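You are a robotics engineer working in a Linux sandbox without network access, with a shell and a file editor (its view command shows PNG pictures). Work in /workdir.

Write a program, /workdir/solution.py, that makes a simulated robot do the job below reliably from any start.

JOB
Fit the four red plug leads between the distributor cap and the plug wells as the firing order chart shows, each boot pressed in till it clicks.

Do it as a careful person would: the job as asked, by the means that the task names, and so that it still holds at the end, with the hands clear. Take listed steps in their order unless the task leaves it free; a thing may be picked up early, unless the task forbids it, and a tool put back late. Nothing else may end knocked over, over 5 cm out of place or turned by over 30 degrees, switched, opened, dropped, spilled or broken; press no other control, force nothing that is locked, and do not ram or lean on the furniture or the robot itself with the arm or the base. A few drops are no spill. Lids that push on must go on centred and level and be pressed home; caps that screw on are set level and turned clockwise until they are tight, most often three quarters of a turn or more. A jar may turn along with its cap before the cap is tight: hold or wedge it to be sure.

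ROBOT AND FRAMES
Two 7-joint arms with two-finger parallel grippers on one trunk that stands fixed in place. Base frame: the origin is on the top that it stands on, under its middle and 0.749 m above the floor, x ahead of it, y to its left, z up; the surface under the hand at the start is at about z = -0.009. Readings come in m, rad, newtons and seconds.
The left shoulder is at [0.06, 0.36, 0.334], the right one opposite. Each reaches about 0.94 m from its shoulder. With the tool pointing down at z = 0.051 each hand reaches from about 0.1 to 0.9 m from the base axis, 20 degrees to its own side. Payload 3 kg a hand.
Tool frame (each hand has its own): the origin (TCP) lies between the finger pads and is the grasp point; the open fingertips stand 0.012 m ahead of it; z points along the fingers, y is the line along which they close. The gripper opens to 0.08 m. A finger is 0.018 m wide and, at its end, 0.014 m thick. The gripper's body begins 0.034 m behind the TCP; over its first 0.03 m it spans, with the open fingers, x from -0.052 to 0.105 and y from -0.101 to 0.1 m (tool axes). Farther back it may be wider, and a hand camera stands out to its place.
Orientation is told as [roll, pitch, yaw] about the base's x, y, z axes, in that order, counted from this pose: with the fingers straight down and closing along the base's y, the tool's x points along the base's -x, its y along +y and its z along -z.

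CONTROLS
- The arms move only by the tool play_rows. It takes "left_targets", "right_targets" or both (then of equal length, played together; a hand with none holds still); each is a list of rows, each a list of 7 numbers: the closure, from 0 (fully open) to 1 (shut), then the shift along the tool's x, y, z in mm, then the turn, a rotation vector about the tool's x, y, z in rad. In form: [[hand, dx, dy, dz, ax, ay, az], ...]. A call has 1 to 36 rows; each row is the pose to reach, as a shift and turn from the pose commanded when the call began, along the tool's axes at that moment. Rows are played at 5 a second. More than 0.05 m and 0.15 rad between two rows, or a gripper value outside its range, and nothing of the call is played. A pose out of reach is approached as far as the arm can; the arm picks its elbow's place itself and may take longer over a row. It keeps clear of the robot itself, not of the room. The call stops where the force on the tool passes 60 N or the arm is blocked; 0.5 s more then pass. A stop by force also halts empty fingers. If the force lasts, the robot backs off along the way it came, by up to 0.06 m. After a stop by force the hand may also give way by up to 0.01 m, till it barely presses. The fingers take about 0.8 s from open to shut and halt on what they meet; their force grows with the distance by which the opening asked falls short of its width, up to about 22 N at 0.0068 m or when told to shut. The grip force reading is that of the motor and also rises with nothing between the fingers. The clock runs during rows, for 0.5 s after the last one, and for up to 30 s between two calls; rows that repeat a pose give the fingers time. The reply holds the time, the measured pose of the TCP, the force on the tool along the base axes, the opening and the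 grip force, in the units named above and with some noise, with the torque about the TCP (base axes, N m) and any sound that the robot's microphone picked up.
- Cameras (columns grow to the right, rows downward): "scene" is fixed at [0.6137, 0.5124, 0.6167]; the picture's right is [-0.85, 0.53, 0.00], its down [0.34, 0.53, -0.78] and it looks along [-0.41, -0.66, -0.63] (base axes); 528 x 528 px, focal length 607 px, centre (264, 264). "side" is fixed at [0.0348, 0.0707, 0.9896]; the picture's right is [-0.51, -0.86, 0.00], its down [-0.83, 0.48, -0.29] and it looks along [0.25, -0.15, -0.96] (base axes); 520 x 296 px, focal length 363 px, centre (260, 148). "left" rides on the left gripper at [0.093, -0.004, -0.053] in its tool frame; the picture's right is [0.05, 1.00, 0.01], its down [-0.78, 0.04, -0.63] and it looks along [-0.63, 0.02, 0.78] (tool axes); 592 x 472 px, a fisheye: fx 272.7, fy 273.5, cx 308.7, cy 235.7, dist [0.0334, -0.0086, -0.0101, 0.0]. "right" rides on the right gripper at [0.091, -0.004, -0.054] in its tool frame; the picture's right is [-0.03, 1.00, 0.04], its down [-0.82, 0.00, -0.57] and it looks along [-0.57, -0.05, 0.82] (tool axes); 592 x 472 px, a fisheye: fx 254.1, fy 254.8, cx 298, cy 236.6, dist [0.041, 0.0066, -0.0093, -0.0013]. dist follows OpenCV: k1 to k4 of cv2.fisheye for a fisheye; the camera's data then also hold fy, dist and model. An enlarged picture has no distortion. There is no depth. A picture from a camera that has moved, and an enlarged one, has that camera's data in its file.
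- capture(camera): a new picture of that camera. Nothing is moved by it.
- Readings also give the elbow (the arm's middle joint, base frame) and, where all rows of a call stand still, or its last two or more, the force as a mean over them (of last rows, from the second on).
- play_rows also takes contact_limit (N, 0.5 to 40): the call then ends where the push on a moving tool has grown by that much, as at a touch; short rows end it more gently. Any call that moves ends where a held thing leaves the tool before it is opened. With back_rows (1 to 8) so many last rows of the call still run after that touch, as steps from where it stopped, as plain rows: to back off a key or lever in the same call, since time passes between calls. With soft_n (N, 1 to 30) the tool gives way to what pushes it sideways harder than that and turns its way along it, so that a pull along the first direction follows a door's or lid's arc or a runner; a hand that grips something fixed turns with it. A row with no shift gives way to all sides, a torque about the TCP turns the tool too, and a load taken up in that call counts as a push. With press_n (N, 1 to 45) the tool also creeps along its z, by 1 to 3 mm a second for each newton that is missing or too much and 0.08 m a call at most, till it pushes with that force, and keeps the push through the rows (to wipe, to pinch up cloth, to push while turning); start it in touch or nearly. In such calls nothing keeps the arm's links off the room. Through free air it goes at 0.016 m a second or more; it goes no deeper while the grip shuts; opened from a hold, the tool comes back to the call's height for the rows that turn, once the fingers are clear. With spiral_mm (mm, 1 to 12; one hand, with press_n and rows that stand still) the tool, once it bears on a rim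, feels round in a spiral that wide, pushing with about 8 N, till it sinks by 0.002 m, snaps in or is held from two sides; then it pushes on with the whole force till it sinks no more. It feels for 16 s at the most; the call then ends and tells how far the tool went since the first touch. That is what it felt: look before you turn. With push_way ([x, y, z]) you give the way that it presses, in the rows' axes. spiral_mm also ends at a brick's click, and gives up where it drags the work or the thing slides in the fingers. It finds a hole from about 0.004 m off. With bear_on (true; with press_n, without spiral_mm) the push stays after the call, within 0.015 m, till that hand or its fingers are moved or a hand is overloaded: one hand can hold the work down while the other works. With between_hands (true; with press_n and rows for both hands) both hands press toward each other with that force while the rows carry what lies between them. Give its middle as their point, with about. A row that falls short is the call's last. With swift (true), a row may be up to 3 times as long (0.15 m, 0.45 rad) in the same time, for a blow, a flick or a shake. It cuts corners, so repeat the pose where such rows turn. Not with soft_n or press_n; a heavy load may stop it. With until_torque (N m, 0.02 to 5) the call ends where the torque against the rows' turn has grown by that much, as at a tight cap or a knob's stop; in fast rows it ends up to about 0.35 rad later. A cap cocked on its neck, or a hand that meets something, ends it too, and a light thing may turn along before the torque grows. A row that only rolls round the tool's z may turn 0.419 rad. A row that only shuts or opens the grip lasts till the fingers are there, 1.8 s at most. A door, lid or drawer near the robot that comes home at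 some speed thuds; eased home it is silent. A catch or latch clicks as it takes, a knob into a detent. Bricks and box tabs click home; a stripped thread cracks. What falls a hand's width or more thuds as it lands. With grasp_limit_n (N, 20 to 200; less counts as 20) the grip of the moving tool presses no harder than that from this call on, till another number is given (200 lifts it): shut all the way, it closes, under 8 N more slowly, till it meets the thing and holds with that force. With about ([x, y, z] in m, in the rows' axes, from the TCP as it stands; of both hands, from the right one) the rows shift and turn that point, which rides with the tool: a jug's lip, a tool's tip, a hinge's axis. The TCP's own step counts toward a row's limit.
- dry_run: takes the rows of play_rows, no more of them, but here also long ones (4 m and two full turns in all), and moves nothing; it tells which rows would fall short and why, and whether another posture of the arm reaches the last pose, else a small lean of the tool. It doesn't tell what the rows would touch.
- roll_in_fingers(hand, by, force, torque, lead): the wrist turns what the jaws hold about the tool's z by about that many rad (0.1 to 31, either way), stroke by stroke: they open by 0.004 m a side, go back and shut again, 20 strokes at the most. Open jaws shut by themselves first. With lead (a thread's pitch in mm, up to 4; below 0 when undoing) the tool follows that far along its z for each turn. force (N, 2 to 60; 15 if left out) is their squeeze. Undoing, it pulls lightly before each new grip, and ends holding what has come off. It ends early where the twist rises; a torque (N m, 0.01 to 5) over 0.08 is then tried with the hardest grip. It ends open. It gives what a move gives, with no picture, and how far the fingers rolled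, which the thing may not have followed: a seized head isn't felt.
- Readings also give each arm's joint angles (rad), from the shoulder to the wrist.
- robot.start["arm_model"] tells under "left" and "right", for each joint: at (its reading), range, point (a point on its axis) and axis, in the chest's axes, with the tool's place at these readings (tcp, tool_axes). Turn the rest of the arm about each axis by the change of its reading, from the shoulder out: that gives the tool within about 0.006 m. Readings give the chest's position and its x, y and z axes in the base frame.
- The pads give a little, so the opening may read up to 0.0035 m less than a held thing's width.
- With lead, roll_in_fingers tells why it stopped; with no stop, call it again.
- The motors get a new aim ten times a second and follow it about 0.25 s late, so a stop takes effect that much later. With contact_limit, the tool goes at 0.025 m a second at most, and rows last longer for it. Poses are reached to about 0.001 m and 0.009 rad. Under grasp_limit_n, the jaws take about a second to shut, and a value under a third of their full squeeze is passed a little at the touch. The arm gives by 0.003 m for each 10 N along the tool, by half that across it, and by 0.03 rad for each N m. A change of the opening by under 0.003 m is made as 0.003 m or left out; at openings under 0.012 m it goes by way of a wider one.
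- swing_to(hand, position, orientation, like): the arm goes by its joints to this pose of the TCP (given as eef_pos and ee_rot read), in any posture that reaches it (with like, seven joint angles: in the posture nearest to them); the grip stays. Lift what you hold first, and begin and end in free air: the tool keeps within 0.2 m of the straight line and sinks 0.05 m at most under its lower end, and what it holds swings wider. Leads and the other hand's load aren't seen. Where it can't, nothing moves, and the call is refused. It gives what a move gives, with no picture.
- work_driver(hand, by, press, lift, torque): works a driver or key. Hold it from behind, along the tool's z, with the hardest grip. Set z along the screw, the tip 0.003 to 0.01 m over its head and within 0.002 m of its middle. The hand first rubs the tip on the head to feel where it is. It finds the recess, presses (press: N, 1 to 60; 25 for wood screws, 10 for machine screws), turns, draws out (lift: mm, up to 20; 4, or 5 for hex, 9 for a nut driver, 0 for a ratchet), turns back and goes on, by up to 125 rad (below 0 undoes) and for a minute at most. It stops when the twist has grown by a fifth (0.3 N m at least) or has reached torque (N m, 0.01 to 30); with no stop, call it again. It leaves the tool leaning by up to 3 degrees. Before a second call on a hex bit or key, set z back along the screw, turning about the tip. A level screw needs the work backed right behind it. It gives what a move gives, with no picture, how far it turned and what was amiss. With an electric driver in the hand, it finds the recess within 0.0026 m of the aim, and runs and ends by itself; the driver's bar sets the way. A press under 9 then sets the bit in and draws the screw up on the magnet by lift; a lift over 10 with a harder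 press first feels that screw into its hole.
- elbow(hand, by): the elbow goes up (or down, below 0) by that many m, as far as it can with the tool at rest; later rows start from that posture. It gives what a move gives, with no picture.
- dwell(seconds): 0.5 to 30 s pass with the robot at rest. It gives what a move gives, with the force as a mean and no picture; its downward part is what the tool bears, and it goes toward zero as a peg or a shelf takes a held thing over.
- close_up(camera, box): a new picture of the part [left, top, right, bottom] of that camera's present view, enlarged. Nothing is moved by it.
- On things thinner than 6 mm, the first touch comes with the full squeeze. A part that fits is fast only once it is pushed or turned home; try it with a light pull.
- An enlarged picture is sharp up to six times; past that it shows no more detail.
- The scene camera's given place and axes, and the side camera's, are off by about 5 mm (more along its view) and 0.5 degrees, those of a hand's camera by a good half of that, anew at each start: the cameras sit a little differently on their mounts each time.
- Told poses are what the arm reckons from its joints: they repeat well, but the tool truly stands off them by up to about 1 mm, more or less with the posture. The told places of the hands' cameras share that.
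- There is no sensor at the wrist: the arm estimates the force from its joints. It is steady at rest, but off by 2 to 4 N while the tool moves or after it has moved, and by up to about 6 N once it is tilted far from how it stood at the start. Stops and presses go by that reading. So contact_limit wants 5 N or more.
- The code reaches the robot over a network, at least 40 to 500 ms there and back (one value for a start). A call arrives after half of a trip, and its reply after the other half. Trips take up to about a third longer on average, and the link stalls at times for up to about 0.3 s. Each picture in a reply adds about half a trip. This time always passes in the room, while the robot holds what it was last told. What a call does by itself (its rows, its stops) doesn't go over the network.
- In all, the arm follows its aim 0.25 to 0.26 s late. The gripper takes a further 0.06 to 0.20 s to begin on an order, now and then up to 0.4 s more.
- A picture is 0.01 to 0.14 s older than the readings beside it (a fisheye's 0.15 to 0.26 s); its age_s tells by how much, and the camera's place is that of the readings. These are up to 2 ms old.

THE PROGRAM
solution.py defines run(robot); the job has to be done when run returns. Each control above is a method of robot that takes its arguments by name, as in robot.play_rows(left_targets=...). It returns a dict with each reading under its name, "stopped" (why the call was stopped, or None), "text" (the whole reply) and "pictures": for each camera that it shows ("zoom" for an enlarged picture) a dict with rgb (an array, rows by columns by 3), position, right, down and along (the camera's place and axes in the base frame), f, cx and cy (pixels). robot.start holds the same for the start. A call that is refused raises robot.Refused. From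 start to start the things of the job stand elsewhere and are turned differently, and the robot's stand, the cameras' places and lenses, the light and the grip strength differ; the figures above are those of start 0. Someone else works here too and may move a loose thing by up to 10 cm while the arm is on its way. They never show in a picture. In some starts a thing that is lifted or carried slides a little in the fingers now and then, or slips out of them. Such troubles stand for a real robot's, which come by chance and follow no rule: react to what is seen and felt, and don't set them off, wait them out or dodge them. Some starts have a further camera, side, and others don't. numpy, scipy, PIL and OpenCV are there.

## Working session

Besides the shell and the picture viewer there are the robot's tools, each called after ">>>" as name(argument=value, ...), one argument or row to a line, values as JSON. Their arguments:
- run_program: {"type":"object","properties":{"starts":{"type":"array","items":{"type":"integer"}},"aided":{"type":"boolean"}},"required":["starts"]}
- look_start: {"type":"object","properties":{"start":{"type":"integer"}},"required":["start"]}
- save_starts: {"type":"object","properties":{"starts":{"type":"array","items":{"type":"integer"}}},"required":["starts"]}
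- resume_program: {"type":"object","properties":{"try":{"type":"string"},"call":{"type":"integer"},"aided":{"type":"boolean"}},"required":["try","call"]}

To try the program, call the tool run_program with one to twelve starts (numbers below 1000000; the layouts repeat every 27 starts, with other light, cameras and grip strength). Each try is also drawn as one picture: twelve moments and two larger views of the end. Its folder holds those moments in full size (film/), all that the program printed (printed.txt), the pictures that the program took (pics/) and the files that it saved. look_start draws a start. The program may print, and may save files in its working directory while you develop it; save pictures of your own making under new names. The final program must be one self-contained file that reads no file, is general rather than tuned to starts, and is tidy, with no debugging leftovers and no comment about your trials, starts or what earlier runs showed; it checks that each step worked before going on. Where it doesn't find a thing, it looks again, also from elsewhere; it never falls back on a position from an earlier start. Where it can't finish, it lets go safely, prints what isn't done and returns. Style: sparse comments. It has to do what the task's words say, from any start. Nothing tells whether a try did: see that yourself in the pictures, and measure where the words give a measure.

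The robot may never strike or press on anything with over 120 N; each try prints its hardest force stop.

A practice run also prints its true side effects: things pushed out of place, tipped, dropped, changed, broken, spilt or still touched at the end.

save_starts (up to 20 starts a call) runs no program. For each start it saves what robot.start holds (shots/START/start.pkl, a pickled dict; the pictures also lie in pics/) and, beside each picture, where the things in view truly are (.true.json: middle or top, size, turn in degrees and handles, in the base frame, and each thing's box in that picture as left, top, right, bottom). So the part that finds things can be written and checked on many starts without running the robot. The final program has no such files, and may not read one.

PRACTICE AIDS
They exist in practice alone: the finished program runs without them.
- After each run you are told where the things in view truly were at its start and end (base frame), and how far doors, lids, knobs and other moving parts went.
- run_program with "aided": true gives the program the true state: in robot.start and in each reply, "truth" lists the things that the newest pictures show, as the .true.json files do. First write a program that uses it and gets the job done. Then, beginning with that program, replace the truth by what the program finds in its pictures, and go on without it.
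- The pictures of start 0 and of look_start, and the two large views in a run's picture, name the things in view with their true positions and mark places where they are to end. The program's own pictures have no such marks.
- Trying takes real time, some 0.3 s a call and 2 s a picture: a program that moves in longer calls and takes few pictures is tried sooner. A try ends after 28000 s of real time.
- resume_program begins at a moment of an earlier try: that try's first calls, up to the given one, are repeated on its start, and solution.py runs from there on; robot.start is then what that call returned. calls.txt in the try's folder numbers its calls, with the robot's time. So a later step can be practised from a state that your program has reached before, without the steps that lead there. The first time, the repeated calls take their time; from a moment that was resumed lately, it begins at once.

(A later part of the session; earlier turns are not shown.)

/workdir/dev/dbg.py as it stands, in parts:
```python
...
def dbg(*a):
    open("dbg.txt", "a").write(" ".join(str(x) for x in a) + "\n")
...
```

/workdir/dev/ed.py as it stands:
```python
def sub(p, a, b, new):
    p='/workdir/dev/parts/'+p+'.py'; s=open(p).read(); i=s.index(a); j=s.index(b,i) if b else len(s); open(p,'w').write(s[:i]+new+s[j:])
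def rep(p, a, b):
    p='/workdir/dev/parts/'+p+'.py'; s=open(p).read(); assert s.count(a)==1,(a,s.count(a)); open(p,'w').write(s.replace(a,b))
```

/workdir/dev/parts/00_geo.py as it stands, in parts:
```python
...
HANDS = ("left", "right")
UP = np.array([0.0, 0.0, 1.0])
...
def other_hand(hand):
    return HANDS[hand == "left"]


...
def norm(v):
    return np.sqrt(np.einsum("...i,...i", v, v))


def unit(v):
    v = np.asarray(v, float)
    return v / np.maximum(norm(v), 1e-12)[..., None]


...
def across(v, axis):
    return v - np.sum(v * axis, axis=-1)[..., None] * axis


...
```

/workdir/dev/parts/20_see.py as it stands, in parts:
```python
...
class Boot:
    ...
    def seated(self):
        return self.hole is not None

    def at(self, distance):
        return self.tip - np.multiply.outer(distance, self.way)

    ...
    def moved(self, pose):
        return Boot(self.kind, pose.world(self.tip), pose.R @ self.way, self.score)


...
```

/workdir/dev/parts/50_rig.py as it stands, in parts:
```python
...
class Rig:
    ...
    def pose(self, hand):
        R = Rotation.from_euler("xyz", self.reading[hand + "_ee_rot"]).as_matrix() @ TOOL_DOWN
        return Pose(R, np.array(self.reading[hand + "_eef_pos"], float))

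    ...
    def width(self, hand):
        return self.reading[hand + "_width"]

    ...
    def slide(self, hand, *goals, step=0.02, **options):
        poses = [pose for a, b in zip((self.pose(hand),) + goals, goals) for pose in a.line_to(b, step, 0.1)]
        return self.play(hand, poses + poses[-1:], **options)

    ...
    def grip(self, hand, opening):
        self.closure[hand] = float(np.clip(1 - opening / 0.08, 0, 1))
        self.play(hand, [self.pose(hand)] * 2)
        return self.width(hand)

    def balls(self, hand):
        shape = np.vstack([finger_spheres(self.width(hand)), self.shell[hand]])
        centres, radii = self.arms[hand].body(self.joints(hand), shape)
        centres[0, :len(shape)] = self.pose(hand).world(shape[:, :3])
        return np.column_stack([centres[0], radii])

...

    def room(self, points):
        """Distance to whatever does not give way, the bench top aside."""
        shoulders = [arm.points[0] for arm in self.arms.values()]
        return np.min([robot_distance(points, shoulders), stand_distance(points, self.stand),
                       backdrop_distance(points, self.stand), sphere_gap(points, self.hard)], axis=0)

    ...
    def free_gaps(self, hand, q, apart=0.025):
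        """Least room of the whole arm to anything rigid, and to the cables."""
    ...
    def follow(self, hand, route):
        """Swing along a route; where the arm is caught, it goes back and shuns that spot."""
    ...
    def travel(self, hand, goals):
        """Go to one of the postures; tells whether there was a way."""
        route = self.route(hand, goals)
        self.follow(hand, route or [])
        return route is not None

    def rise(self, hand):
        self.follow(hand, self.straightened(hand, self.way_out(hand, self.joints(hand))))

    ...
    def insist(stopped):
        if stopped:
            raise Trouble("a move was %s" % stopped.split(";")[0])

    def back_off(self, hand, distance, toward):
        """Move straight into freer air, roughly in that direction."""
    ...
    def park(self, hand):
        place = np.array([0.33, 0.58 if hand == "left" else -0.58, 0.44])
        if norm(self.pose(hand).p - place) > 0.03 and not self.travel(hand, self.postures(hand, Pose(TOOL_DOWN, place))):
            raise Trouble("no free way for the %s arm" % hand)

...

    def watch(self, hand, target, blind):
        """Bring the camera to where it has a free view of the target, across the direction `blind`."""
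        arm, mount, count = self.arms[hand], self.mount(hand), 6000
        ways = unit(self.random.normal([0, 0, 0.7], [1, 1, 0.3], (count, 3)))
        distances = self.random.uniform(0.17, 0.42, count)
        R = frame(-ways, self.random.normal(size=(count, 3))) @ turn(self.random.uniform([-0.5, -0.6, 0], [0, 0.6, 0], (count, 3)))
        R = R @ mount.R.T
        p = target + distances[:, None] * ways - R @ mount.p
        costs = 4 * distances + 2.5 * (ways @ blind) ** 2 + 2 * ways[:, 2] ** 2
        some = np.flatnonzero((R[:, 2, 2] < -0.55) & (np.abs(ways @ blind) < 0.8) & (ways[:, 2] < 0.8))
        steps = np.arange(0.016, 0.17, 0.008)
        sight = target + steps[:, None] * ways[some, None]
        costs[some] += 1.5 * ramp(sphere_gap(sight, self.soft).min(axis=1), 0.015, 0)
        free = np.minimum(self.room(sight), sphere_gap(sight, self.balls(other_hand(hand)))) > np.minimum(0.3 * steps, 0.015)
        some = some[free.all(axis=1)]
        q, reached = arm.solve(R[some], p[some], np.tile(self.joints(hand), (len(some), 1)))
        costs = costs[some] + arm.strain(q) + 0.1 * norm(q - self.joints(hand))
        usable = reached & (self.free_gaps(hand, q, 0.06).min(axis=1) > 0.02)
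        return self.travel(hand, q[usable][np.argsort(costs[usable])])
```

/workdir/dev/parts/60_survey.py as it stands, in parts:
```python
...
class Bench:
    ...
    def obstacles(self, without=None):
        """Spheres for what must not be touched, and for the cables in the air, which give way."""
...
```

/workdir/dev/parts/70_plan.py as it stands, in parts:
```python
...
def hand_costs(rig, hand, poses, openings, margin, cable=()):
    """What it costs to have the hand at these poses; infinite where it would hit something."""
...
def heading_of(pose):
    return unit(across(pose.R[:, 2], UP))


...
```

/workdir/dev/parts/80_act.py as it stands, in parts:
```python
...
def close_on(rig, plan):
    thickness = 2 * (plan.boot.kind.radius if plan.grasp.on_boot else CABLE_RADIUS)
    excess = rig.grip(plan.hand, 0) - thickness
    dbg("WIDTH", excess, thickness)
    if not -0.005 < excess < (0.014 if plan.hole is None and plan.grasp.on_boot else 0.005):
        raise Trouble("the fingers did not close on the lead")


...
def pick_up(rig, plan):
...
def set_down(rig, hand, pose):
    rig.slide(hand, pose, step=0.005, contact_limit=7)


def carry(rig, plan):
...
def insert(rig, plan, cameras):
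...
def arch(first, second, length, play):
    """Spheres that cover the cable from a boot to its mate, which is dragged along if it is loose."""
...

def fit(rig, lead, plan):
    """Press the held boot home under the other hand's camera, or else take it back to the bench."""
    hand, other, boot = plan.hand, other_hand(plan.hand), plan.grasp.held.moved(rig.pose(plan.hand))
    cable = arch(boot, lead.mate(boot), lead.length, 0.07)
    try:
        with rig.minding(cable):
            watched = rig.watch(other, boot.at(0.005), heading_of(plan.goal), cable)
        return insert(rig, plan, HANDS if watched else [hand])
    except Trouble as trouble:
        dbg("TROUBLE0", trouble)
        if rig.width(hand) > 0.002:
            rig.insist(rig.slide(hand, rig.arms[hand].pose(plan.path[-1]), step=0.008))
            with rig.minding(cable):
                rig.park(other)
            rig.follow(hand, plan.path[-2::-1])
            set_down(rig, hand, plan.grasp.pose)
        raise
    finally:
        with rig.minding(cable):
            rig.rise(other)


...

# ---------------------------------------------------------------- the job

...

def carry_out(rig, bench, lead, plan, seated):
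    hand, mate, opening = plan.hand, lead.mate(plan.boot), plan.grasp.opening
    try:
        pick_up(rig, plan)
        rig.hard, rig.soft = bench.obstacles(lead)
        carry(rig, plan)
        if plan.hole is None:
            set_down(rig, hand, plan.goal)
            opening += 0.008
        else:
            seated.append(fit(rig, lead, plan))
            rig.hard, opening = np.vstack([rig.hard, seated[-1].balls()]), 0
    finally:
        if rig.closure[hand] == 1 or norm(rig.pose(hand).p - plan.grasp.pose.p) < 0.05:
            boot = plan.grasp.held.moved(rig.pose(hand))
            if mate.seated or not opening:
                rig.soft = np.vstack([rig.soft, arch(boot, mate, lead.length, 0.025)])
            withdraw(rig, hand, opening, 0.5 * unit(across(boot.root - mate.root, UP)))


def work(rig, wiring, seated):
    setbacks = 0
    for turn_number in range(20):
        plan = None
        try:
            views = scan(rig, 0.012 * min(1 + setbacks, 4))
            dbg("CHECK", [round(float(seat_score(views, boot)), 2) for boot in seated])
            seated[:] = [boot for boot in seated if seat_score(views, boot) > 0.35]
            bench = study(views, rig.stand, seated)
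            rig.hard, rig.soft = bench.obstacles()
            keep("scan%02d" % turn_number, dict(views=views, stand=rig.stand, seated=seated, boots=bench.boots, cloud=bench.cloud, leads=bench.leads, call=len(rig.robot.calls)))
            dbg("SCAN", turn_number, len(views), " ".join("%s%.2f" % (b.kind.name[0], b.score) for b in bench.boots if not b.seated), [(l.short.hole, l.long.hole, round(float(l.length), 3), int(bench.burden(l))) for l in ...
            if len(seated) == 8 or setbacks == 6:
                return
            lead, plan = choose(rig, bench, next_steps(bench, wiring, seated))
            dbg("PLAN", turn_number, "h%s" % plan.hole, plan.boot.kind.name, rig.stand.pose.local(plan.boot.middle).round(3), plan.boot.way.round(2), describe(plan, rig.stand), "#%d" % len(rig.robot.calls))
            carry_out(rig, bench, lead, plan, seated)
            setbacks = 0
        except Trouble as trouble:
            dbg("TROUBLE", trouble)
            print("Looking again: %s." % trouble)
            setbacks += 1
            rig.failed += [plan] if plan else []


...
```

```bash
cd /workdir && cat dev/parts/00_geo.py dev/parts/40_arm.py dev/parts/45_room.py; cat dev/dbg.py dev/ed.py dev/sum.sh dev/mk.sh; cat dev/common.py dev/c14.py
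```

```text
"""Fit four plug leads between the distributor cap and the plug wells, as the chart shows."""
import itertools
from dataclasses import dataclass, replace

import cv2
import numpy as np
from scipy import ndimage
from scipy.optimize import least_squares, linear_sum_assignment
from scipy.spatial import cKDTree
from scipy.spatial.transform import Rotation

HANDS = ("left", "right")
UP = np.array([0.0, 0.0, 1.0])
TOOL_DOWN = np.diag([-1.0, 1.0, -1.0])


class Trouble(Exception):
    """A step did not work out."""


def other_hand(hand):
    return HANDS[hand == "left"]


# ---------------------------------------------------------------- geometry

def norm(v):
    return np.sqrt(np.einsum("...i,...i", v, v))


def unit(v):
    v = np.asarray(v, float)
    return v / np.maximum(norm(v), 1e-12)[..., None]


def turn(vector):
    return Rotation.from_rotvec(vector).as_matrix()


def turn_of(matrix):
    return Rotation.from_matrix(matrix).as_rotvec()


def across(v, axis):
    return v - np.sum(v * axis, axis=-1)[..., None] * axis


def frame(z, x):
    z = unit(z)
    x = unit(across(np.asarray(x, float), z))
    return np.stack([x, np.cross(z, x), z], axis=-1)


def grid(*axes):
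    return np.stack(np.meshgrid(*axes, indexing="ij"), axis=-1)


@dataclass
class Pose:
    R: np.ndarray
    p: np.ndarray

    def world(self, points):
        return points @ self.R.T + self.p

    def local(self, points):
        return (points - self.p) @ self.R

    def shifted(self, by):
        return Pose(self.R, self.p + by)

    def then(self, other):
        return Pose(self.R @ other.R, self.world(other.p))

    def inverse(self):
        return Pose(self.R.T, -self.p @ self.R)

    def line_to(self, goal, step, angle):
        spin = turn_of(self.R.T @ goal.R)
        n = max(1, int(np.ceil(max(norm(goal.p - self.p) / step, norm(spin) / angle))))
        return [Pose(self.R @ turn(spin * k / n), self.p + (goal.p - self.p) * k / n) for k in range(1, n + 1)]


class View:
    """A picture with its camera model; `pose` has the axes right, down and along."""

    def __init__(self, data, camera):
        self.rgb = np.array(data["rgb"], np.float32)
        self.camera = camera
        self.robot, self.maps, self.ridges, self.soft = np.zeros((0, 4)), None, None, {}
        self.f = np.array([data["f"], data.get("fy", data["f"])], float)
        self.c = np.array([data["cx"], data["cy"]], float) - 0.5
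        self.dist = np.asarray(data["dist"], float) if data.get("model") == "fisheye" else None
        axes = np.column_stack([data["right"], data["down"], data["along"]])
        self.pose = Pose(turn(turn_of(axes)), np.asarray(data["position"], float))

    def stretch(self, angle):
        return 1 + sum(k * angle ** (2 * i + 2) for i, k in enumerate(self.dist) if k)

    def project(self, points):
        q = self.pose.local(np.asarray(points, float))
        if self.dist is None:
            scale = 1 / np.maximum(q[..., 2], 1e-4)
        else:
            radius = np.maximum(norm(q[..., :2]), 1e-9)
            angle = np.arctan2(radius, q[..., 2])
            scale = angle * self.stretch(np.minimum(angle, 1.3)) / radius
        return self.c + self.f * q[..., :2] * scale[..., None]

    def rays(self, pixels):
        xy = (np.asarray(pixels, float) - self.c) / self.f
        if self.dist is not None:
            angle = radius = np.maximum(norm(xy), 1e-9)
            for _ in range(8):
                angle = radius / self.stretch(np.minimum(angle, 1.3))
            xy = xy * (np.tan(np.minimum(angle, 1.5)) / radius)[..., None]
        return unit(np.concatenate([xy, np.ones_like(xy[..., :1])], axis=-1)) @ self.pose.R.T

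    def on_plane(self, pixels, point, normal=UP):
        rays = self.rays(pixels)
        return self.pose.p + rays * (((point - self.pose.p) @ normal) / (rays @ normal))[..., None]

    def shows(self, pixels, border=2):
        size = np.array(self.rgb.shape[1::-1])
        inside = (pixels > border) & (pixels < size - 1 - border)
        inside = inside[..., 0] & inside[..., 1]
        if self.dist is not None:
            inside &= norm((pixels - self.c) / self.f) < 1.05
        return inside

    def colours(self, points):
        return sample(self.rgb, self.project(points))


def sample(image, pixels):
    """Bilinear values at any array of pixels; zero outside the picture."""
    flat = np.clip(pixels.reshape(-1, 2), -9, 9000).astype(np.float32)
    rows = np.pad(flat, ((0, -len(flat) % 1024), (0, 0))).reshape(-1, 1024, 2)
    values = cv2.remap(image, rows, None, cv2.INTER_LINEAR)
    return values.reshape((-1,) + image.shape[2:])[:len(flat)].reshape(pixels.shape[:-1] + image.shape[2:])


def blur(image, sigma):
    return cv2.GaussianBlur(np.asarray(image, np.float32), (0, 0), sigma)


def ramp(value, low, high):
    return np.clip((value - low) / (high - low), 0, 1)


def spheres(points, radius):
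    points = np.asarray(points, float).reshape(-1, 3)
    return np.column_stack([points, np.full(len(points), radius)])


def sphere_gap(points, balls, far=0.13):
    """Distance from points to the nearest of some spheres, up to `far`."""
    distance, index = cKDTree(balls[:, :3]).query(points, k=3, distance_upper_bound=far)
    return np.minimum(distance - np.append(balls[:, 3], 0)[index], far).min(axis=-1)


# ---------------------------------------------------------------- arm model

def finger_spheres(opening):
    pad = spheres(grid([-0.005, 0.005], [0.004, 0.0105], [-0.003, 0.008]), 0.0045)
    shank = spheres([[0, 0.014, -0.014], [0, 0.017, -0.027]], 0.01)
    one = np.vstack([pad, shank]) + [0, opening / 2, 0, 0]
    return np.vstack([one, one * [1, -1, 1, 1]])


def hand_spheres(lens):
    """The gripper's body, its camera and the flange, in tool axes."""
    camera = lens + [-0.003, 0, -0.017]
    return np.vstack([
        spheres(grid([-0.009, 0.009], np.linspace(-0.091, 0.091, 13), [-0.046]), 0.012),
        spheres(grid([0], np.linspace(-0.082, 0.082, 7), [-0.068, -0.092]), 0.024),
        spheres(grid([-0.043], [-0.008, 0.008], [-0.054, -0.073]), 0.011),
        spheres(camera, 0.022),
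        spheres(np.linspace(camera, [0.028, 0, -0.093], 4)[1:], 0.012),
        spheres([[0, 0.068, -0.13], [0, -0.068, -0.13]], 0.028),
        spheres(grid([0], [0], [-0.135, -0.175, -0.215, -0.255]), 0.05)])


class Arm:
    """Kinematics of one arm, for many postures at once."""

    def __init__(self, model, chest):
        self.at = np.array(model["at"])
        self.low, self.high = np.array(model["range"]).T
        self.points = chest.world(np.array(model["point"]))
        self.axes = unit(np.array(model["axis"]) @ chest.R.T)
        self.tool = chest.then(Pose(turn(turn_of(np.array(model["tool_axes"]).T)), np.array(model["tcp"])))
        self.skews = [np.cross(np.eye(3), axis) for axis in self.axes]
        self.inward = -np.sign(self.points[0, 1])

    def forward(self, q):
        """Tool rotations, tool places, joint places and joint axes."""
        change = np.atleast_2d(q) - self.at
        R, t = np.tile(np.eye(3), (len(change), 1, 1)), np.zeros((len(change), 3))
        points, axes = [], []
        for point, axis, K, a in zip(self.points, self.axes, self.skews, change.T[:, :, None, None]):
            points.append(R @ point + t)
            axes.append(R @ axis)
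            R = R @ (np.eye(3) + np.sin(a) * K + (1 - np.cos(a)) * (K @ K))
            t = points[-1] - R @ point
        return R @ self.tool.R, R @ self.tool.p + t, np.stack(points, 1), np.stack(axes, 1)

    def pose(self, q):
        R, p, _, _ = self.forward(q)
        return Pose(R[0], p[0])

    def solve(self, goal_R, goal_p, seeds, rounds=30):
        """Postures near the seeds that reach the goals, and which of them do."""
        q = np.clip(np.atleast_2d(seeds), self.low + 0.06, self.high - 0.06)
        goal_R, goal_p = np.broadcast_to(goal_R, (len(q), 3, 3)), np.broadcast_to(goal_p, (len(q), 3))
        done = np.zeros(len(q), bool)
        for _ in range(rounds):
            todo = np.flatnonzero(~done)
            if not len(todo):
                break
            R, p, points, axes = self.forward(q[todo])
            twist = turn_of(goal_R[todo] @ R.transpose(0, 2, 1))
            error = np.hstack([goal_p[todo] - p, 0.3 * twist])
            done[todo] = norm(error) < 3e-4
            Jt = np.concatenate([np.cross(axes, p[:, None] - points), 0.3 * axes], axis=2)
            step = (Jt @ np.linalg.solve(Jt.transpose(0, 2, 1) @ Jt + 2e-4 * np.eye(6), error[..., None]))[..., 0]
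            step /= np.maximum(1, np.abs(step).max(axis=1) / 0.4)[:, None]
            q[todo] = np.clip(q[todo] + step, self.low + 0.06, self.high - 0.06)
        return q, done

    def strain(self, q):
        """How awkward postures are: near the joints' ends, or twisted."""
        room = np.minimum(q - self.low, self.high - q)
        twist = 0.15 * q[..., 2] ** 2 + 0.04 * q[..., 4] ** 2 + 0.05 * q[..., 0] ** 2
        return twist + np.sum(np.maximum(0, 1 - room / 0.3) ** 2, axis=-1) * 2 + 2 * ramp(q[..., 5], 0.55, 0.15)

    def body(self, q, hand):
        """Centres and radii of spheres that cover the hand, then the wrist, then the rest of the arm."""
        R, p, points, axes = self.forward(q)
        upper, elbow, wrist = (points[:, j] for j in (2, 3, 5))
        forearm = axes[:, 4] * np.sign(np.sum(axes[:, 4] * (wrist - elbow), axis=1))[:, None]
        side = self.inward * axes[:, 5]
        links = [(wrist, 0.058), (wrist + 0.075 * side, 0.056), ((wrist + p - 0.21 * R[:, :, 2]) / 2, 0.055),
                 (wrist + 0.085 * side - 0.07 * forearm, 0.045), (wrist + 0.07 * side - 0.13 * forearm, 0.045),
                 (wrist + 0.03 * side - 0.2 * forearm, 0.06), (wrist - 0.27 * forearm, 0.062),
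                 (wrist - 0.33 * forearm, 0.062), (elbow + 0.05 * axes[:, 3], 0.068),
                 (elbow - 0.05 * axes[:, 3], 0.068), (upper, 0.065)]
        centres = np.concatenate([p[:, None] + hand[:, :3] @ R.transpose(0, 2, 1),
                                  np.stack([c for c, _ in links], axis=1)], axis=1)
        return centres, np.concatenate([hand[:, 3], [r for _, r in links]])


# ---------------------------------------------------------------- obstacles

def box_distance(points, low, high):
    d = np.maximum(np.array(low) - points, points - np.array(high))
    return norm(np.maximum(d, 0)) + np.minimum(d.max(axis=-1), 0)


def post_distance(points, centre, radius, top):
    d = np.stack([norm(points[..., :2] - centre) - radius, points[..., 2] - top], axis=-1)
    return norm(np.maximum(d, 0)) + np.minimum(d.max(axis=-1), 0)


def robot_distance(points, shoulders):
    """Distance to the trunk and to the arms' columns."""
    d = [box_distance(points, [-0.125, -0.04, -1], [0.083, 0.04, 0.116]),
         post_distance(points, [0, 0], 0.058, 0.07), post_distance(points, [0, 0], 0.035, 2)]
    for shoulder in shoulders:
        x, y, z = shoulder
        d += [post_distance(points, [x, y], 0.102, z), norm(points - shoulder) - 0.138,
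              box_distance(points, [x - 0.16, y - 0.097, -1], [x + 0.078, y + 0.097, 0.06])]
    return np.min(d, axis=0)


def stand_distance(points, stand):
    p = stand.pose.local(points) / stand.scale
    cap = TOWERS[:, :2].mean(axis=0)
    d = [box_distance(p, [-0.057, -0.19, -1], [0.057, 0.19, 0.005]),
         box_distance(p, [-0.034, -0.175, -1], [0.034, 0.027, 0.0615]),
         box_distance(p, [-0.017, 0.1, -1], [0.017, 0.177, 0.043]),
         post_distance(p, cap, 0.048, 0.045), post_distance(p, cap, 0.044, 0.061)]
    d += [post_distance(p, tower[:2], 0.008, 0.0785) for tower in TOWERS]
    return np.min(d, axis=0) * stand.scale


def backdrop_distance(points, stand):
    """Distance to the chart behind the stand and to the things on the bench beyond its far end."""
    p = stand.pose.local(points)
    return np.minimum(np.maximum(0.93 * (0.075 * stand.scale - p[..., 0]) + 0.36 * p[..., 2], p[..., 2] - 0.3),
                      np.maximum(p[..., 1] + 0.19 * stand.scale + 0.16, p[..., 2] - 0.16))


# ================= DEV ONLY
import pickle as _pk, time as _time, traceback as _tb, zlib as _zl
np.set_printoptions(precision=4, suppress=True, linewidth=200)
_LOG = []
def dbg(*a):
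    open("dbg.txt", "a").write(" ".join(str(x) for x in a) + "\n")
class _Rec:
    def __init__(s, r):
        s._r = r; s.start = r.start; s.Refused = r.Refused; s.calls = []
    def __getattr__(s, name):
        def f(**kw):
            try: out = getattr(s._r, name)(**kw)
            except s._r.Refused as e:
                s.calls.append((name, kw, str(e))); dbg("#%d" % len(s.calls), name, "REFUSED", e); raise
            s.calls.append((name, kw, out if len(s.calls) < 2 else {k: v for k, v in out.items() if k != "pictures"}))
            h = kw.get("hand") or ("left" if "left_targets" in kw else "right")
            if "time_s" in out and name in ("play_rows", "swing_to"):
                ex = [x for x in out["text"].split("\n") if not x.startswith(("left_", "right_", "chest", "time_s", "left joints", "right joints"))]
                e = ""
                if "like" in kw: e = "dq %.2f" % np.abs(np.array(kw["like"]) - out[h + "_joint angles"]).max()
                dbg("#%d" % len(s.calls), name, h, out["time_s"], out[h + "_eef_pos"], "F", out[h + "_ft_force"], "w", out[h + "_width"], "q", np.round(out[h + "_joint angles"], 2), e, *ex)
            else: dbg("#%d" % len(s.calls), name, kw.get("camera", ""), kw.get("box", ""))
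            return out
        return f
_run = run
def run(robot):
    r = _Rec(robot); t = _time.process_time()
    try: _run(r)
    except Exception:
        dbg(_tb.format_exc()); print("CRASH", _tb.format_exc()[-300:])
    import resource
    dbg("cpu", round(_time.process_time() - t), "rssMB", resource.getrusage(0).ru_maxrss // 1000)
    for i in range(0, len(r.calls), 40):
        open("rec%02d.bin" % (i // 40), "wb").write(_zl.compress(_pk.dumps((r.start if i == 0 else None, r.calls[i:i + 40])), 1))
def _plain(o):
    if isinstance(o, dict): return {k: _plain(v) for k, v in o.items()}
    if isinstance(o, (list, tuple)): return [_plain(v) for v in o]
    if type(o).__name__ in ("View", "Pose", "Stand", "Boot", "Lead", "Kind"):
        d = {k: _plain(v) for k, v in vars(o).items() if k not in ("maps", "ridges", "soft")}
        if "rgb" in d: d["rgb"] = np.clip(d["rgb"] + .5, 0, 255).astype(np.uint8)
        return dict(d, _cls=type(o).__name__)
    return o
def keep(name, o):
    open(name + ".bin", "wb").write(_zl.compress(_pk.dumps(_plain(o)), 1))
def describe(p,S):
    g=p.grasp; y=g.pose.R[:,1]; h=S.pose.R.T@heading_of(p.goal)
    return '%s c%.1f g%.1f sl%d ro%d sk%d az%d'%(p.hand[0],p.cost,g.cost,round(np.degrees(np.arccos(g.held.way[2]))),round(np.degrees(np.arcsin(y[2]))),round(np.degrees(np.arcsin(y@p.boot.way))),round(np.degrees(np.arctan2(h[1],h[0]))))
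def sub(p, a, b, new):
    p='/workdir/dev/parts/'+p+'.py'; s=open(p).read(); i=s.index(a); j=s.index(b,i) if b else len(s); open(p,'w').write(s[:i]+new+s[j:])
def rep(p, a, b):
    p='/workdir/dev/parts/'+p+'.py'; s=open(p).read(); assert s.count(a)==1,(a,s.count(a)); open(p,'w').write(s.replace(a,b))
#!/bin/sh
for d in "$@"; do echo "== $d"; grep -E "^(SCAN|PLAN|REGRIP|HELD|PRESS|TROUBLE|cpu|Traceback|CHECK)|REFUSED|passed its limit" $d/dbg.txt | sed -e 's/None/-/g' -e 's/heard: //' -e 's/  */ /g' -e 's/^\(#[0-9]* [a-z_]* [a-z]*\).*passed its limit at \([0-9]*\) N.*/STOP \1 \2N/' | cut -c1-170; done
cd /workdir; cat dev/parts/*.py dev/dbg.py > solution.py; python3 -c "import solution"
import glob,pickle,sys,os,time
sys.path.insert(0,'/workdir/dev')
from mont import mont
for f in sorted(glob.glob('/workdir/dev/parts/*.py')): exec(compile(open(f).read(),f,'exec'))
np.set_printoptions(precision=4,suppress=True,linewidth=170)
def save(name,ims,n):
    out=[]
    for i in ims:
        i=np.clip(i,0,255).astype(np.uint8)
        out.append(np.dstack([i]*3) if i.ndim==2 else i[:,:,::-1])
    cv2.imwrite('/workdir/dev/'+name+'.png',mont(out,n))
import zlib
def dbg(*a): print(*a)
def load(d):
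    calls=[];start=None
    for f in sorted(glob.glob(d+'/rec*.bin')):
        s,c=pickle.loads(zlib.decompress(open(f,'rb').read())); start=start or s; calls+=c
    return start,calls
def _obj(o):
    if isinstance(o,list): return [_obj(v) for v in o]
    if isinstance(o,dict):
        d={k:_obj(v) for k,v in o.items()}
        if '_cls' in d:
            x=object.__new__(globals()[d.pop('_cls')])
            if 'rgb' in d: d.update(rgb=d['rgb'].astype(np.float32),maps=None,ridges=None,soft={})
            vars(x).update(d); return x
        return d
    return o
def kept(f): return _obj(pickle.loads(zlib.decompress(open(f,'rb').read())))
def keep(*a): pass
def overlay(v,b,size=220,R=.055):
    c=b.at(b.kind.length/2); A=frame(c-v.pose.p,v.pose.R[:,0]); g=np.linspace(-R,R,size)
    im=v.colours(c+grid(g,g)[...,::-1]@A[:,:2].T); im=np.ascontiguousarray(255*(np.clip(im,0,255)/255)**.6)
    p,ch=outline(b.kind,b.tip[None],b.way[None],v.pose.p,0)
    q=(p[0,0]-v.pose.p)@A; q=q[:,:2]/q[:,2:]*norm(c-v.pose.p)
    for (x,y),k in zip((q/R+1)/2*(size-1),ch): cv2.circle(im,(int(round(x)),int(round(y))),1,[(0,255,0),(0,0,255),(255,255,255)][k],-1)
    return im
class FakeRobot:
    def __init__(s,d):
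        s.start,s.calls=load(d); s.k=0
    def capture(s,camera): return s.calls[camera=='right'][2]
def fake_rig(d,S):
    rig=Rig(FakeRobot(d)); rig.stand=S; rig.reading=dict(rig.reading)
    for h,y in(('left',.58),('right',-.58)):
        q,ok=rig.arms[h].solve(TOOL_DOWN,np.array([.33,y,.44]),np.array([-.3,-.7,-.28,2.45,-.18,1.4,-.5]))
        rig.reading.update({h+'_joint angles':q[0],h+'_eef_pos':[.33,y,.44],h+'_ee_rot':[0,0,0]})
    return rig
def describe(p,S):
    g=p.grasp; y=g.pose.R[:,1]; h=S.pose.R.T@heading_of(p.goal)
    return '%s c%.1f g%.1f sl%d ro%d sk%d az%d'%(p.hand[0],p.cost,g.cost,round(np.degrees(np.arccos(g.held.way[2]))),round(np.degrees(np.arcsin(y[2]))),round(np.degrees(np.arcsin(y@p.boot.way))),round(np.degrees(np.arctan2(h[1],h[0]))))
def call(d,k):
    return pickle.loads(zlib.decompress(open(d+'/rec%02d.bin'%((k-1)//40),'rb').read()))[1][(k-1)%40]
def light_load(d):
    out=[];start=None
    for f in sorted(glob.glob(d+'/rec*.bin')):
        s,c=pickle.loads(zlib.decompress(open(f,'rb').read())); start=start or s
        for n,k,o in c:
            if isinstance(o,dict) and len(out)>2: o={a:b for a,b in o.items() if a!='pictures'}
            out.append((n,k,o))
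    return start,out
load=light_load
def topview(o,extra=(),W=760,H=480):
    """stand-local plot: right=-y, up=+x; and a side plot"""
    S=o['stand']; im=np.full((H+280,W,3),255,np.uint8); k=800
    def P(p): l=S.pose.local(np.asarray(p)); return [(int(W/2-k*l[1]),int(130-k*l[0])),(int(W/2-k*l[1]),int(H+270-k*l[2]))]
    def dot(p,r,c,t=-1):
        for q in P(p): cv2.circle(im,q,max(1,int(r*k)),c,t)
    for b in extra: dot(b[:3],b[3],(170,170,170),1)
    for h in S.holes: dot(h,.006,(0,0,255),1)
    for p,r in (([0,0,0],.058),([.06,.36,0],.075),([.06,-.36,0],.075)): cv2.circle(im,P(p)[0],int(r*k),(0,0,0),1)
    for p in o['cloud']: dot(p,.001,(255,150,150))
    for l,c in zip(o['leads'],[(200,0,0),(0,150,0),(0,0,200),(180,0,180)]):
        for j in (0,1): cv2.polylines(im,[np.array([P(p)[j] for p in l.line])],False,c,1)
    for b in o['boots']:
        for x in b.balls(): dot(x[:3],x[3],(0,0,0) if b.kind.name=='long' else (150,100,0),1)
        cv2.putText(im,'%.2f'%b.score,P(b.tip)[0],0,.4,(0,0,0),1)
    return im
def bench_of(o): return Bench(o['cloud'],o['boots'],o['leads'],bystanders(o['views'],o['stand']),o['stand'].table)
def scan_of(d,n):
    o=kept(d+'/scan%02d.bin'%n)
    def same(b): return min(o['boots'],key=lambda x:norm(x.tip-b.tip))
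    for l in o['leads']: l.short,l.long=same(l.short),same(l.long)
    o['seated']=[same(b) for b in o['seated']]
    return o
exec(open('/workdir/dev/common.py').read())
np.set_printoptions(precision=3)
ims=[]
for a in sys.argv[1:]:
    d,n=a.split(':'); d='runs/'+d; o=scan_of(d,int(n)); rig=fake_rig(d,o['stand']); B=bench_of(o); rig.hard,rig.soft=B.obstacles()
    W=[(3,5,2),(4,6,3),(1,4,0),(2,7,1)]; t=time.time(); print('=====',a)
    ex=B.things
    try:
        lead,plan=choose(rig,B,next_steps(B,W,o['seated'])); print(plan.hole,describe(plan,rig.stand))
        sh=np.vstack([finger_spheres(plan.grasp.opening),rig.shell[plan.hand]]); ex=np.vstack([ex,np.column_stack([plan.grasp.pose.world(sh[:,:3]),sh[:,3]])])
    except Trouble as e: print(e)
    print('%.1fs'%(time.time()-t)); ims.append(cv2.resize(topview(o,ex),None,fx=.8,fy=.8,interpolation=cv2.INTER_AREA))
save('v',ims,2)
```

```bash
cd /workdir && cat > /tmp/e.py <<'EOF'
exec(open('dev/ed.py').read())
rep('00_geo','import itertools\n','import itertools\nfrom contextlib import contextmanager\n')
rep('50_rig','''    def room(self, points):''','''    @contextmanager
    def minding(self, balls):
        """For a while, keep clear of these spheres too."""
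        first = len(self.soft)
        self.soft = np.vstack([self.soft, balls])
        try:
            yield
        finally:
            self.soft = np.delete(self.soft, first + np.arange(len(balls)), axis=0)

    def room(self, points):''')
rep('50_rig','def watch(self, hand, target, blind):','def watch(self, hand, target, blind, cable):')
rep('50_rig','''        usable = reached & (self.free_gaps(hand, q, 0.06).min(axis=1) > 0.02)
        return self.travel(hand, q[usable][np.argsort(costs[usable])])''','''        with self.minding(cable):
            usable = reached & (self.free_gaps(hand, q, 0.06).min(axis=1) > 0.02)
            return self.travel(hand, q[usable][np.argsort(costs[usable])])''')
sub('80_act','def fit(rig, lead, plan):','# ---------------------------------------------------------------- the job','''def fit(rig, lead, plan, seated):
    """Press the held boot home under the other hand's camera, or else take it back to the bench."""
    hand, other, boot = plan.hand, other_hand(plan.hand), plan.grasp.held.moved(rig.pose(plan.hand))
    cable = arch(boot, lead.mate(boot), lead.length, 0.07)
    try:
        watched = rig.watch(other, boot.at(0.005), heading_of(plan.goal), cable)
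        seated.append(insert(rig, plan, HANDS if watched else [hand]))
    except Trouble as trouble:
        dbg("TROUBLE0", trouble)
        if rig.width(hand) > 0.002:
            rig.insist(rig.slide(hand, rig.arms[hand].pose(plan.path[-1]), step=0.008))
            with rig.minding(cable):
                rig.park(other)
            rig.follow(hand, plan.path[-2::-1])
            set_down(rig, hand, plan.grasp.pose)
        raise
    rig.hard = np.vstack([rig.hard, seated[-1].balls()])
    with rig.minding(cable):
        rig.rise(other)


def withdraw(rig, hand, opening, away):
    """Let go and move the hand out into free air."""
    rig.grip(hand, max(opening, rig.width(hand) + 0.009))
    backward = -rig.pose(hand).R[:, 2]
    rig.back_off(hand, 0.035, backward)
    if hand_costs(rig, hand, [rig.pose(hand)], [0.06], 0)[0] < 0.5:
        rig.grip(hand, 0.06)
    rig.back_off(hand, 0.06, backward + 0.5 * UP + away)
    rig.rise(hand)


''')
sub('80_act','def carry_out(','def work(','''def carry_out(rig, bench, lead, plan, seated):
    hand, mate, count = plan.hand, lead.mate(plan.boot), len(seated)
    try:
        pick_up(rig, plan)
        rig.hard, rig.soft = bench.obstacles(lead)
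        carry(rig, plan)
        if plan.hole is None:
            set_down(rig, hand, plan.goal)
        else:
            fit(rig, lead, plan, seated)
    finally:
        if rig.closure[hand] == 1 or norm(rig.pose(hand).p - plan.grasp.pose.p) < 0.05:
            boot, home = plan.grasp.held.moved(rig.pose(hand)), len(seated) > count
            if mate.seated or home:
                rig.soft = np.vstack([rig.soft, arch(boot, mate, lead.length, 0.025)])
            withdraw(rig, hand, 0 if home else plan.grasp.opening + 0.004, 0.5 * unit(across(boot.root - mate.root, UP)))


''')
rep('80_act','(0.014 if plan.hole is None','(0.018 if plan.hole is None')
EOF
python3 /tmp/e.py && sh dev/mk.sh && ls runs | tail -30 && cat dev/c20.py dev/c19.py
```

```text
009_start26
009_start3
009_start9
010_start0
010_start21
010_start9
011_start0
011_start21
011_start3
011_start9
012_start0
012_start1
012_start10
012_start16
012_start21
012_start22
012_start3
012_start9
013_start108
013_start110
013_start112
013_start113
013_start114
013_start115
013_start116
013_start119
013_start120
013_start121
013_start122
013_start123
exec(open('/workdir/dev/common.py').read())
ims=[]
for a in sys.argv[1:]:
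    d,n=a.split(':'); o=kept('runs/%s/scan%02d.bin'%(d,int(n))); S=o['stand']
    P=S.pose.world(grid(np.arange(-.03,-.3,-.0012),np.arange(.36,-.33,-.0012),[.006])[:,:,0])
    vs=sorted(o['views'],key=lambda v:abs(S.pose.local(v.pose.p)[0]+.13)); l=[v for v in vs if v.camera=='left'][0]; r=[v for v in vs if v.camera=='right'][0]
    im=np.where((S.pose.local(P)[...,1]>.04)[...,None],l.colours(P),r.colours(P)); im=np.ascontiguousarray(im)
    cv2.putText(im,a,(3,12),0,.45,(255,255,0),1); ims.append(im)
save('v',ims,2)
exec(open('/workdir/dev/common.py').read())
def crop(v,c,R,size):
    A=frame(c-v.pose.p,v.pose.R[:,0]); g=np.linspace(-R,R,size); P=c+grid(g,g)[...,::-1]@A[:,:2].T
    im=255*(np.clip(v.colours(P),0,255)/255)**.7; m=sample(features(v),v.project(P))[...,3]
    im[...,2]+=60*(m<.9); return im
if __name__=='__main__':
  ims=[]
  for a in sys.argv[1:]:
    d,n,p,R=a.split(':'); o=scan_of('runs/'+d,int(n)); c=o['stand'].pose.world(np.array(eval(p)))
    row=[crop(v,c,float(R),200) for v in o['views']]; ims+=row+[row[0]*0]*(-len(row)%6)
    print([o['stand'].pose.local(v.pose.p).round(2).tolist() for v in o['views']])
  save('v',ims,6)
```

```bash
cd /workdir && python3 dev/c14.py 012_start21:4 012_start22:4 012_start22:6 012_start3:3 2>&1 | grep -v "^  plan" | tail -30
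```

```text
===== 012_start21:4
4 r c5.2 g0.7 sl64 ro0 sk15 az45
3.7s
===== 012_start22:4
6 r c5.4 g1.2 sl50 ro0 sk15 az6
1.8s
===== 012_start22:6
6 r c5.4 g1.0 sl50 ro1 sk15 az12
2.1s
Traceback (most recent call last):
  File "/workdir/dev/c14.py", line 5, in <module>
    d,n=a.split(':'); d='runs/'+d; o=scan_of(d,int(n)); rig=fake_rig(d,o['stand']); B=bench_of(o); rig.hard,rig.soft=B.obstacles()
                                     ~~~~~~~^^^^^^^^^^
  File "<string>", line 80, in scan_of
  File "<string>", line 29, in kept
FileNotFoundError: [Errno 2] No such file or directory: 'runs/012_start3/scan03.bin'
```

>>> run_program(
  starts=[1,10,21,22],
  aided=true,
)

```text
start 1: the program ran to its end; ended at 1451 s after 826 calls; force stops 6, the hardest at 82 N; side effects: none; picture: runs/014_start1/film.png
truly, at the start (base frame, m): plug lead middle [0.169, 0.145, 0.001]; short lead boot middle [0.19, 0.361, 0.004], turned -6.0 degrees; long lead boot middle [0.143, -0.084, 0.006], turned -6.0 degrees; plug lead middle [0.271, 0.138, 0.004]; short lead boot middle [0.334, 0.346, 0.004], turned -18.0 degrees; long lead boot middle [0.206, -0.083, 0.006], turned -26.0 degrees; plug lead middle [0.252, 0.029, 0.001]; short lead boot middle [0.227, 0.244, 0.004], turned 3.0 degrees; long lead boot middle [0.274, -0.198, 0.006], turned -1.0 degrees; plug lead middle [0.329, -0.003, 0.001]; short lead boot middle [0.337, 0.214, 0.004], turned -2.0 degrees; long lead boot middle [0.318, -0.233, 0.006], turned -2.0 degrees; firing order chart middle [0.625, 0.2, 0.134], turned -75.0 degrees; shimmed tappet middle [0.432, -0.29, 0.009], turned -40.0 degrees; shimmed tappet middle [0.496, -0.342, 0.009], turned -124.0 degrees; shimmed tappet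 middle [0.377, -0.315, 0.009], turned -133.0 degrees
truly, at the end (base frame, m): plug lead middle [0.41, 0.12, 0.198]; short lead boot middle [0.401, 0.189, 0.086], turned 50.0 degrees; long lead boot middle [0.425, 0.063, 0.076], turned 95.0 degrees; plug lead middle [0.442, 0.075, 0.182]; short lead boot middle [0.443, 0.189, 0.086], turned 60.0 degrees; long lead boot middle [0.428, -0.034, 0.062], turned 134.0 degrees; plug lead middle [0.435, 0.026, 0.182]; short lead boot middle [0.444, 0.147, 0.086], turned 51.0 degrees; long lead boot middle [0.429, -0.083, 0.062], turned 126.0 degrees; plug lead middle [0.329, -0.003, 0.001]; short lead boot middle [0.337, 0.214, 0.004], turned -2.0 degrees; long lead boot middle [0.318, -0.233, 0.006], turned -2.0 degrees; camshaft middle [0.408, -0.429, 0.036], turned -178.0 degrees
Looking again: the boot did not click.
Looking again: the boot did not click.
Looking again: a move was stopped in row 4 (left hand): the force on the tool passed its limit at 82 N (the readings are from after the stop).
Looking again: the lead was lost while lifting it.
Looking again: the lead was lost while lifting it.
Looking again: the lead was lost while lifting it.
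Looking again: the lead was lost while lifting it.
Not done: no boot in well 1, tower 2, well 2.

start 10: the program ran to its end; ended at 1726 s after 956 calls; force stops 0; side effects: none; picture: runs/014_start10/film.png
truly, at the start (base frame, m): plug lead middle [0.178, 0.276, -0.001]; short lead boot middle [0.18, 0.493, 0.002], turned -1.0 degrees; long lead boot middle [0.175, 0.045, 0.004], turned -1.0 degrees; plug lead middle [0.247, 0.254, -0.001]; short lead boot middle [0.27, 0.47, 0.002], turned -6.0 degrees; long lead boot middle [0.221, 0.025, 0.004], turned -6.0 degrees; plug lead middle [0.286, 0.083, 0.002]; short lead boot middle [0.286, 0.298, 0.003], turned 173.0 degrees; long lead boot middle [0.356, -0.13, 0.004], turned 30.0 degrees; plug lead middle [0.338, 0.265, -0.001]; short lead boot middle [0.369, 0.481, 0.002], turned -6.0 degrees; long lead boot middle [0.303, 0.038, 0.004], turned -7.0 degrees; firing order chart middle [0.626, 0.11, 0.137], turned -96.0 degrees; shimmed tappet middle [0.433, -0.124, 0.007], turned -42.0 degrees
truly, at the end (base frame, m): plug lead middle [0.296, 0.424, 0.0]; short lead boot middle [0.346, 0.636, 0.002], turned -7.0 degrees; long lead boot middle [0.241, 0.2, 0.004], turned -11.0 degrees; plug lead middle [0.363, 0.283, 0.159]; short lead boot middle [0.416, 0.36, 0.084], turned -49.0 degrees; long lead boot middle [0.423, 0.23, 0.062], turned -137.0 degrees; plug lead middle [0.416, 0.194, 0.162]; short lead boot middle [0.454, 0.314, 0.084], turned -32.0 degrees; long lead boot middle [0.407, 0.084, 0.06], turned -77.0 degrees; plug lead middle [0.423, 0.231, 0.173]; short lead boot middle [0.459, 0.356, 0.084], turned -35.0 degrees; long lead boot middle [0.412, 0.132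, 0.061], turned -135.0 degrees; cam bearing cap middle [0.279, -0.675, 0.004], turned -92.0 degrees; cylinder head leaflet middle [0.592, -0.508, 0.127], turned -96.0 degrees
Looking again: the boot cannot be brought upright over its hole.
Looking again: the lead was lost while lifting it.
Looking again: a move was stopped in row 9 (left hand): the force on the tool changed by as much as was asked.
Looking again: no way to take the next boot.
Looking again: the boot cannot be brought upright over its hole.
Not done: no boot in tower 2, well 2.

start 21: the program ran to its end; ended at 826 s after 461 calls; force stops 0; side effects: none; picture: runs/014_start21/film.png
truly, at the start (base frame, m): plug lead middle [0.194, 0.077, 0.003]; short lead boot middle [0.245, 0.29, 0.006], turned -13.0 degrees; long lead boot middle [0.14, -0.15, 0.008], turned -13.0 degrees; plug lead middle [0.257, 0.212, 0.003]; short lead boot middle [0.276, 0.431, 0.006], turned -5.0 degrees; long lead boot middle [0.237, -0.02, 0.008], turned -5.0 degrees; plug lead middle [0.324, 0.071, 0.003]; short lead boot middle [0.307, 0.29, 0.006], turned 4.0 degrees; long lead boot middle [0.342, -0.162, 0.008], turned 5.0 degrees; plug lead middle [0.37, 0.263, 0.003]; short lead boot middle [0.39, 0.482, 0.006], turned -5.0 degrees; long lead boot middle [0.354, 0.03, 0.008], turned -4.0 degrees; firing order chart middle [0.671, 0.193, 0.125], turned -87.0 degrees; shimmed tappet middle [0.476, -0.191, 0.011], turned -110.0 degrees
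truly, at the end (base frame, m): plug lead middle [0.431, 0.171, 0.201]; short lead boot middle [0.424, 0.249, 0.094], turned 37.0 degrees; long lead boot middle [0.435, 0.102, 0.069], turned 88.0 degrees; plug lead middle [0.436, 0.222, 0.201]; short lead boot middle [0.428, 0.295, 0.094], turned 63.0 degrees; long lead boot middle [0.439, 0.155, 0.069], turned 97.0 degrees; plug lead middle [0.443, 0.126, 0.189]; short lead boot middle [0.469, 0.245, 0.094], turned 65.0 degrees; long lead boot middle [0.426, -0.002, 0.069], turned -49.0 degrees; plug lead middle [0.458, 0.167, 0.191]; short lead boot middle [0.473, 0.29, 0.094], turned -40.0 degrees; long lead boot middle [0.43, 0.05, 0.069], turned -137.0 degrees
All four leads are fitted.

start 22: the program ran to its end; ended at 1077 s after 636 calls; force stops 0; side effects: none; picture: runs/014_start22/film.png
truly, at the start (base frame, m): plug lead middle [0.118, 0.017, -0.004]; short lead boot middle [0.025, 0.215, -0.001], turned 25.0 degrees; long lead boot middle [0.214, -0.192, 0.001], turned 25.0 degrees; plug lead middle [0.182, -0.073, -0.004]; short lead boot middle [0.09, 0.125, -0.001], turned 22.0 degrees; long lead boot middle [0.286, -0.279, 0.001], turned 27.0 degrees; plug lead middle [0.228, -0.05, -0.004]; short lead boot middle [0.121, 0.14, -0.001], turned 29.0 degrees; long lead boot middle [0.34, -0.252, 0.001], turned 29.0 degrees; plug lead middle [0.204, 0.062, -0.004]; short lead boot middle [0.085, 0.245, -0.001], turned 33.0 degrees; long lead boot middle [0.329, -0.133, 0.001], turned 33.0 degrees; firing order chart middle [0.555, 0.083, 0.116], turned -65.0 degrees; shimmed tappet middle [0.454, -0.318, 0.004], turned -103.0 degrees; shimmed tappet middle [0.504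, -0.287, 0.004], turned -29.0 degrees; camshaft middle [0.556, -0.401, 0.029], turned -150.0 degrees
truly, at the end (base frame, m): plug lead middle [0.343, 0.056, 0.18]; short lead boot middle [0.287, 0.161, 0.082], turned 71.0 degrees; long lead boot middle [0.385, -0.048, 0.058], turned 146.0 degrees; plug lead middle [0.354, 0.014, 0.179]; short lead boot middle [0.309, 0.124, 0.082], turned 101.0 degrees; long lead boot middle [0.41, -0.091, 0.058], turned 32.0 degrees; plug lead middle [0.322, 0.042, 0.188]; short lead boot middle [0.271, 0.103, 0.082], turned 70.0 degrees; long lead boot middle [0.36, -0.005, 0.058], turned 176.0 degrees; plug lead middle [0.301, 0.088, 0.19]; short lead boot middle [0.25, 0.14, 0.083], turned 29.0 degrees; long lead boot middle [0.334, 0.037, 0.058], turned -161.0 degrees
Looking again: the boot cannot be brought upright over its hole.
Looking again: the boot cannot be brought upright over its hole.
All four leads are fitted.
```

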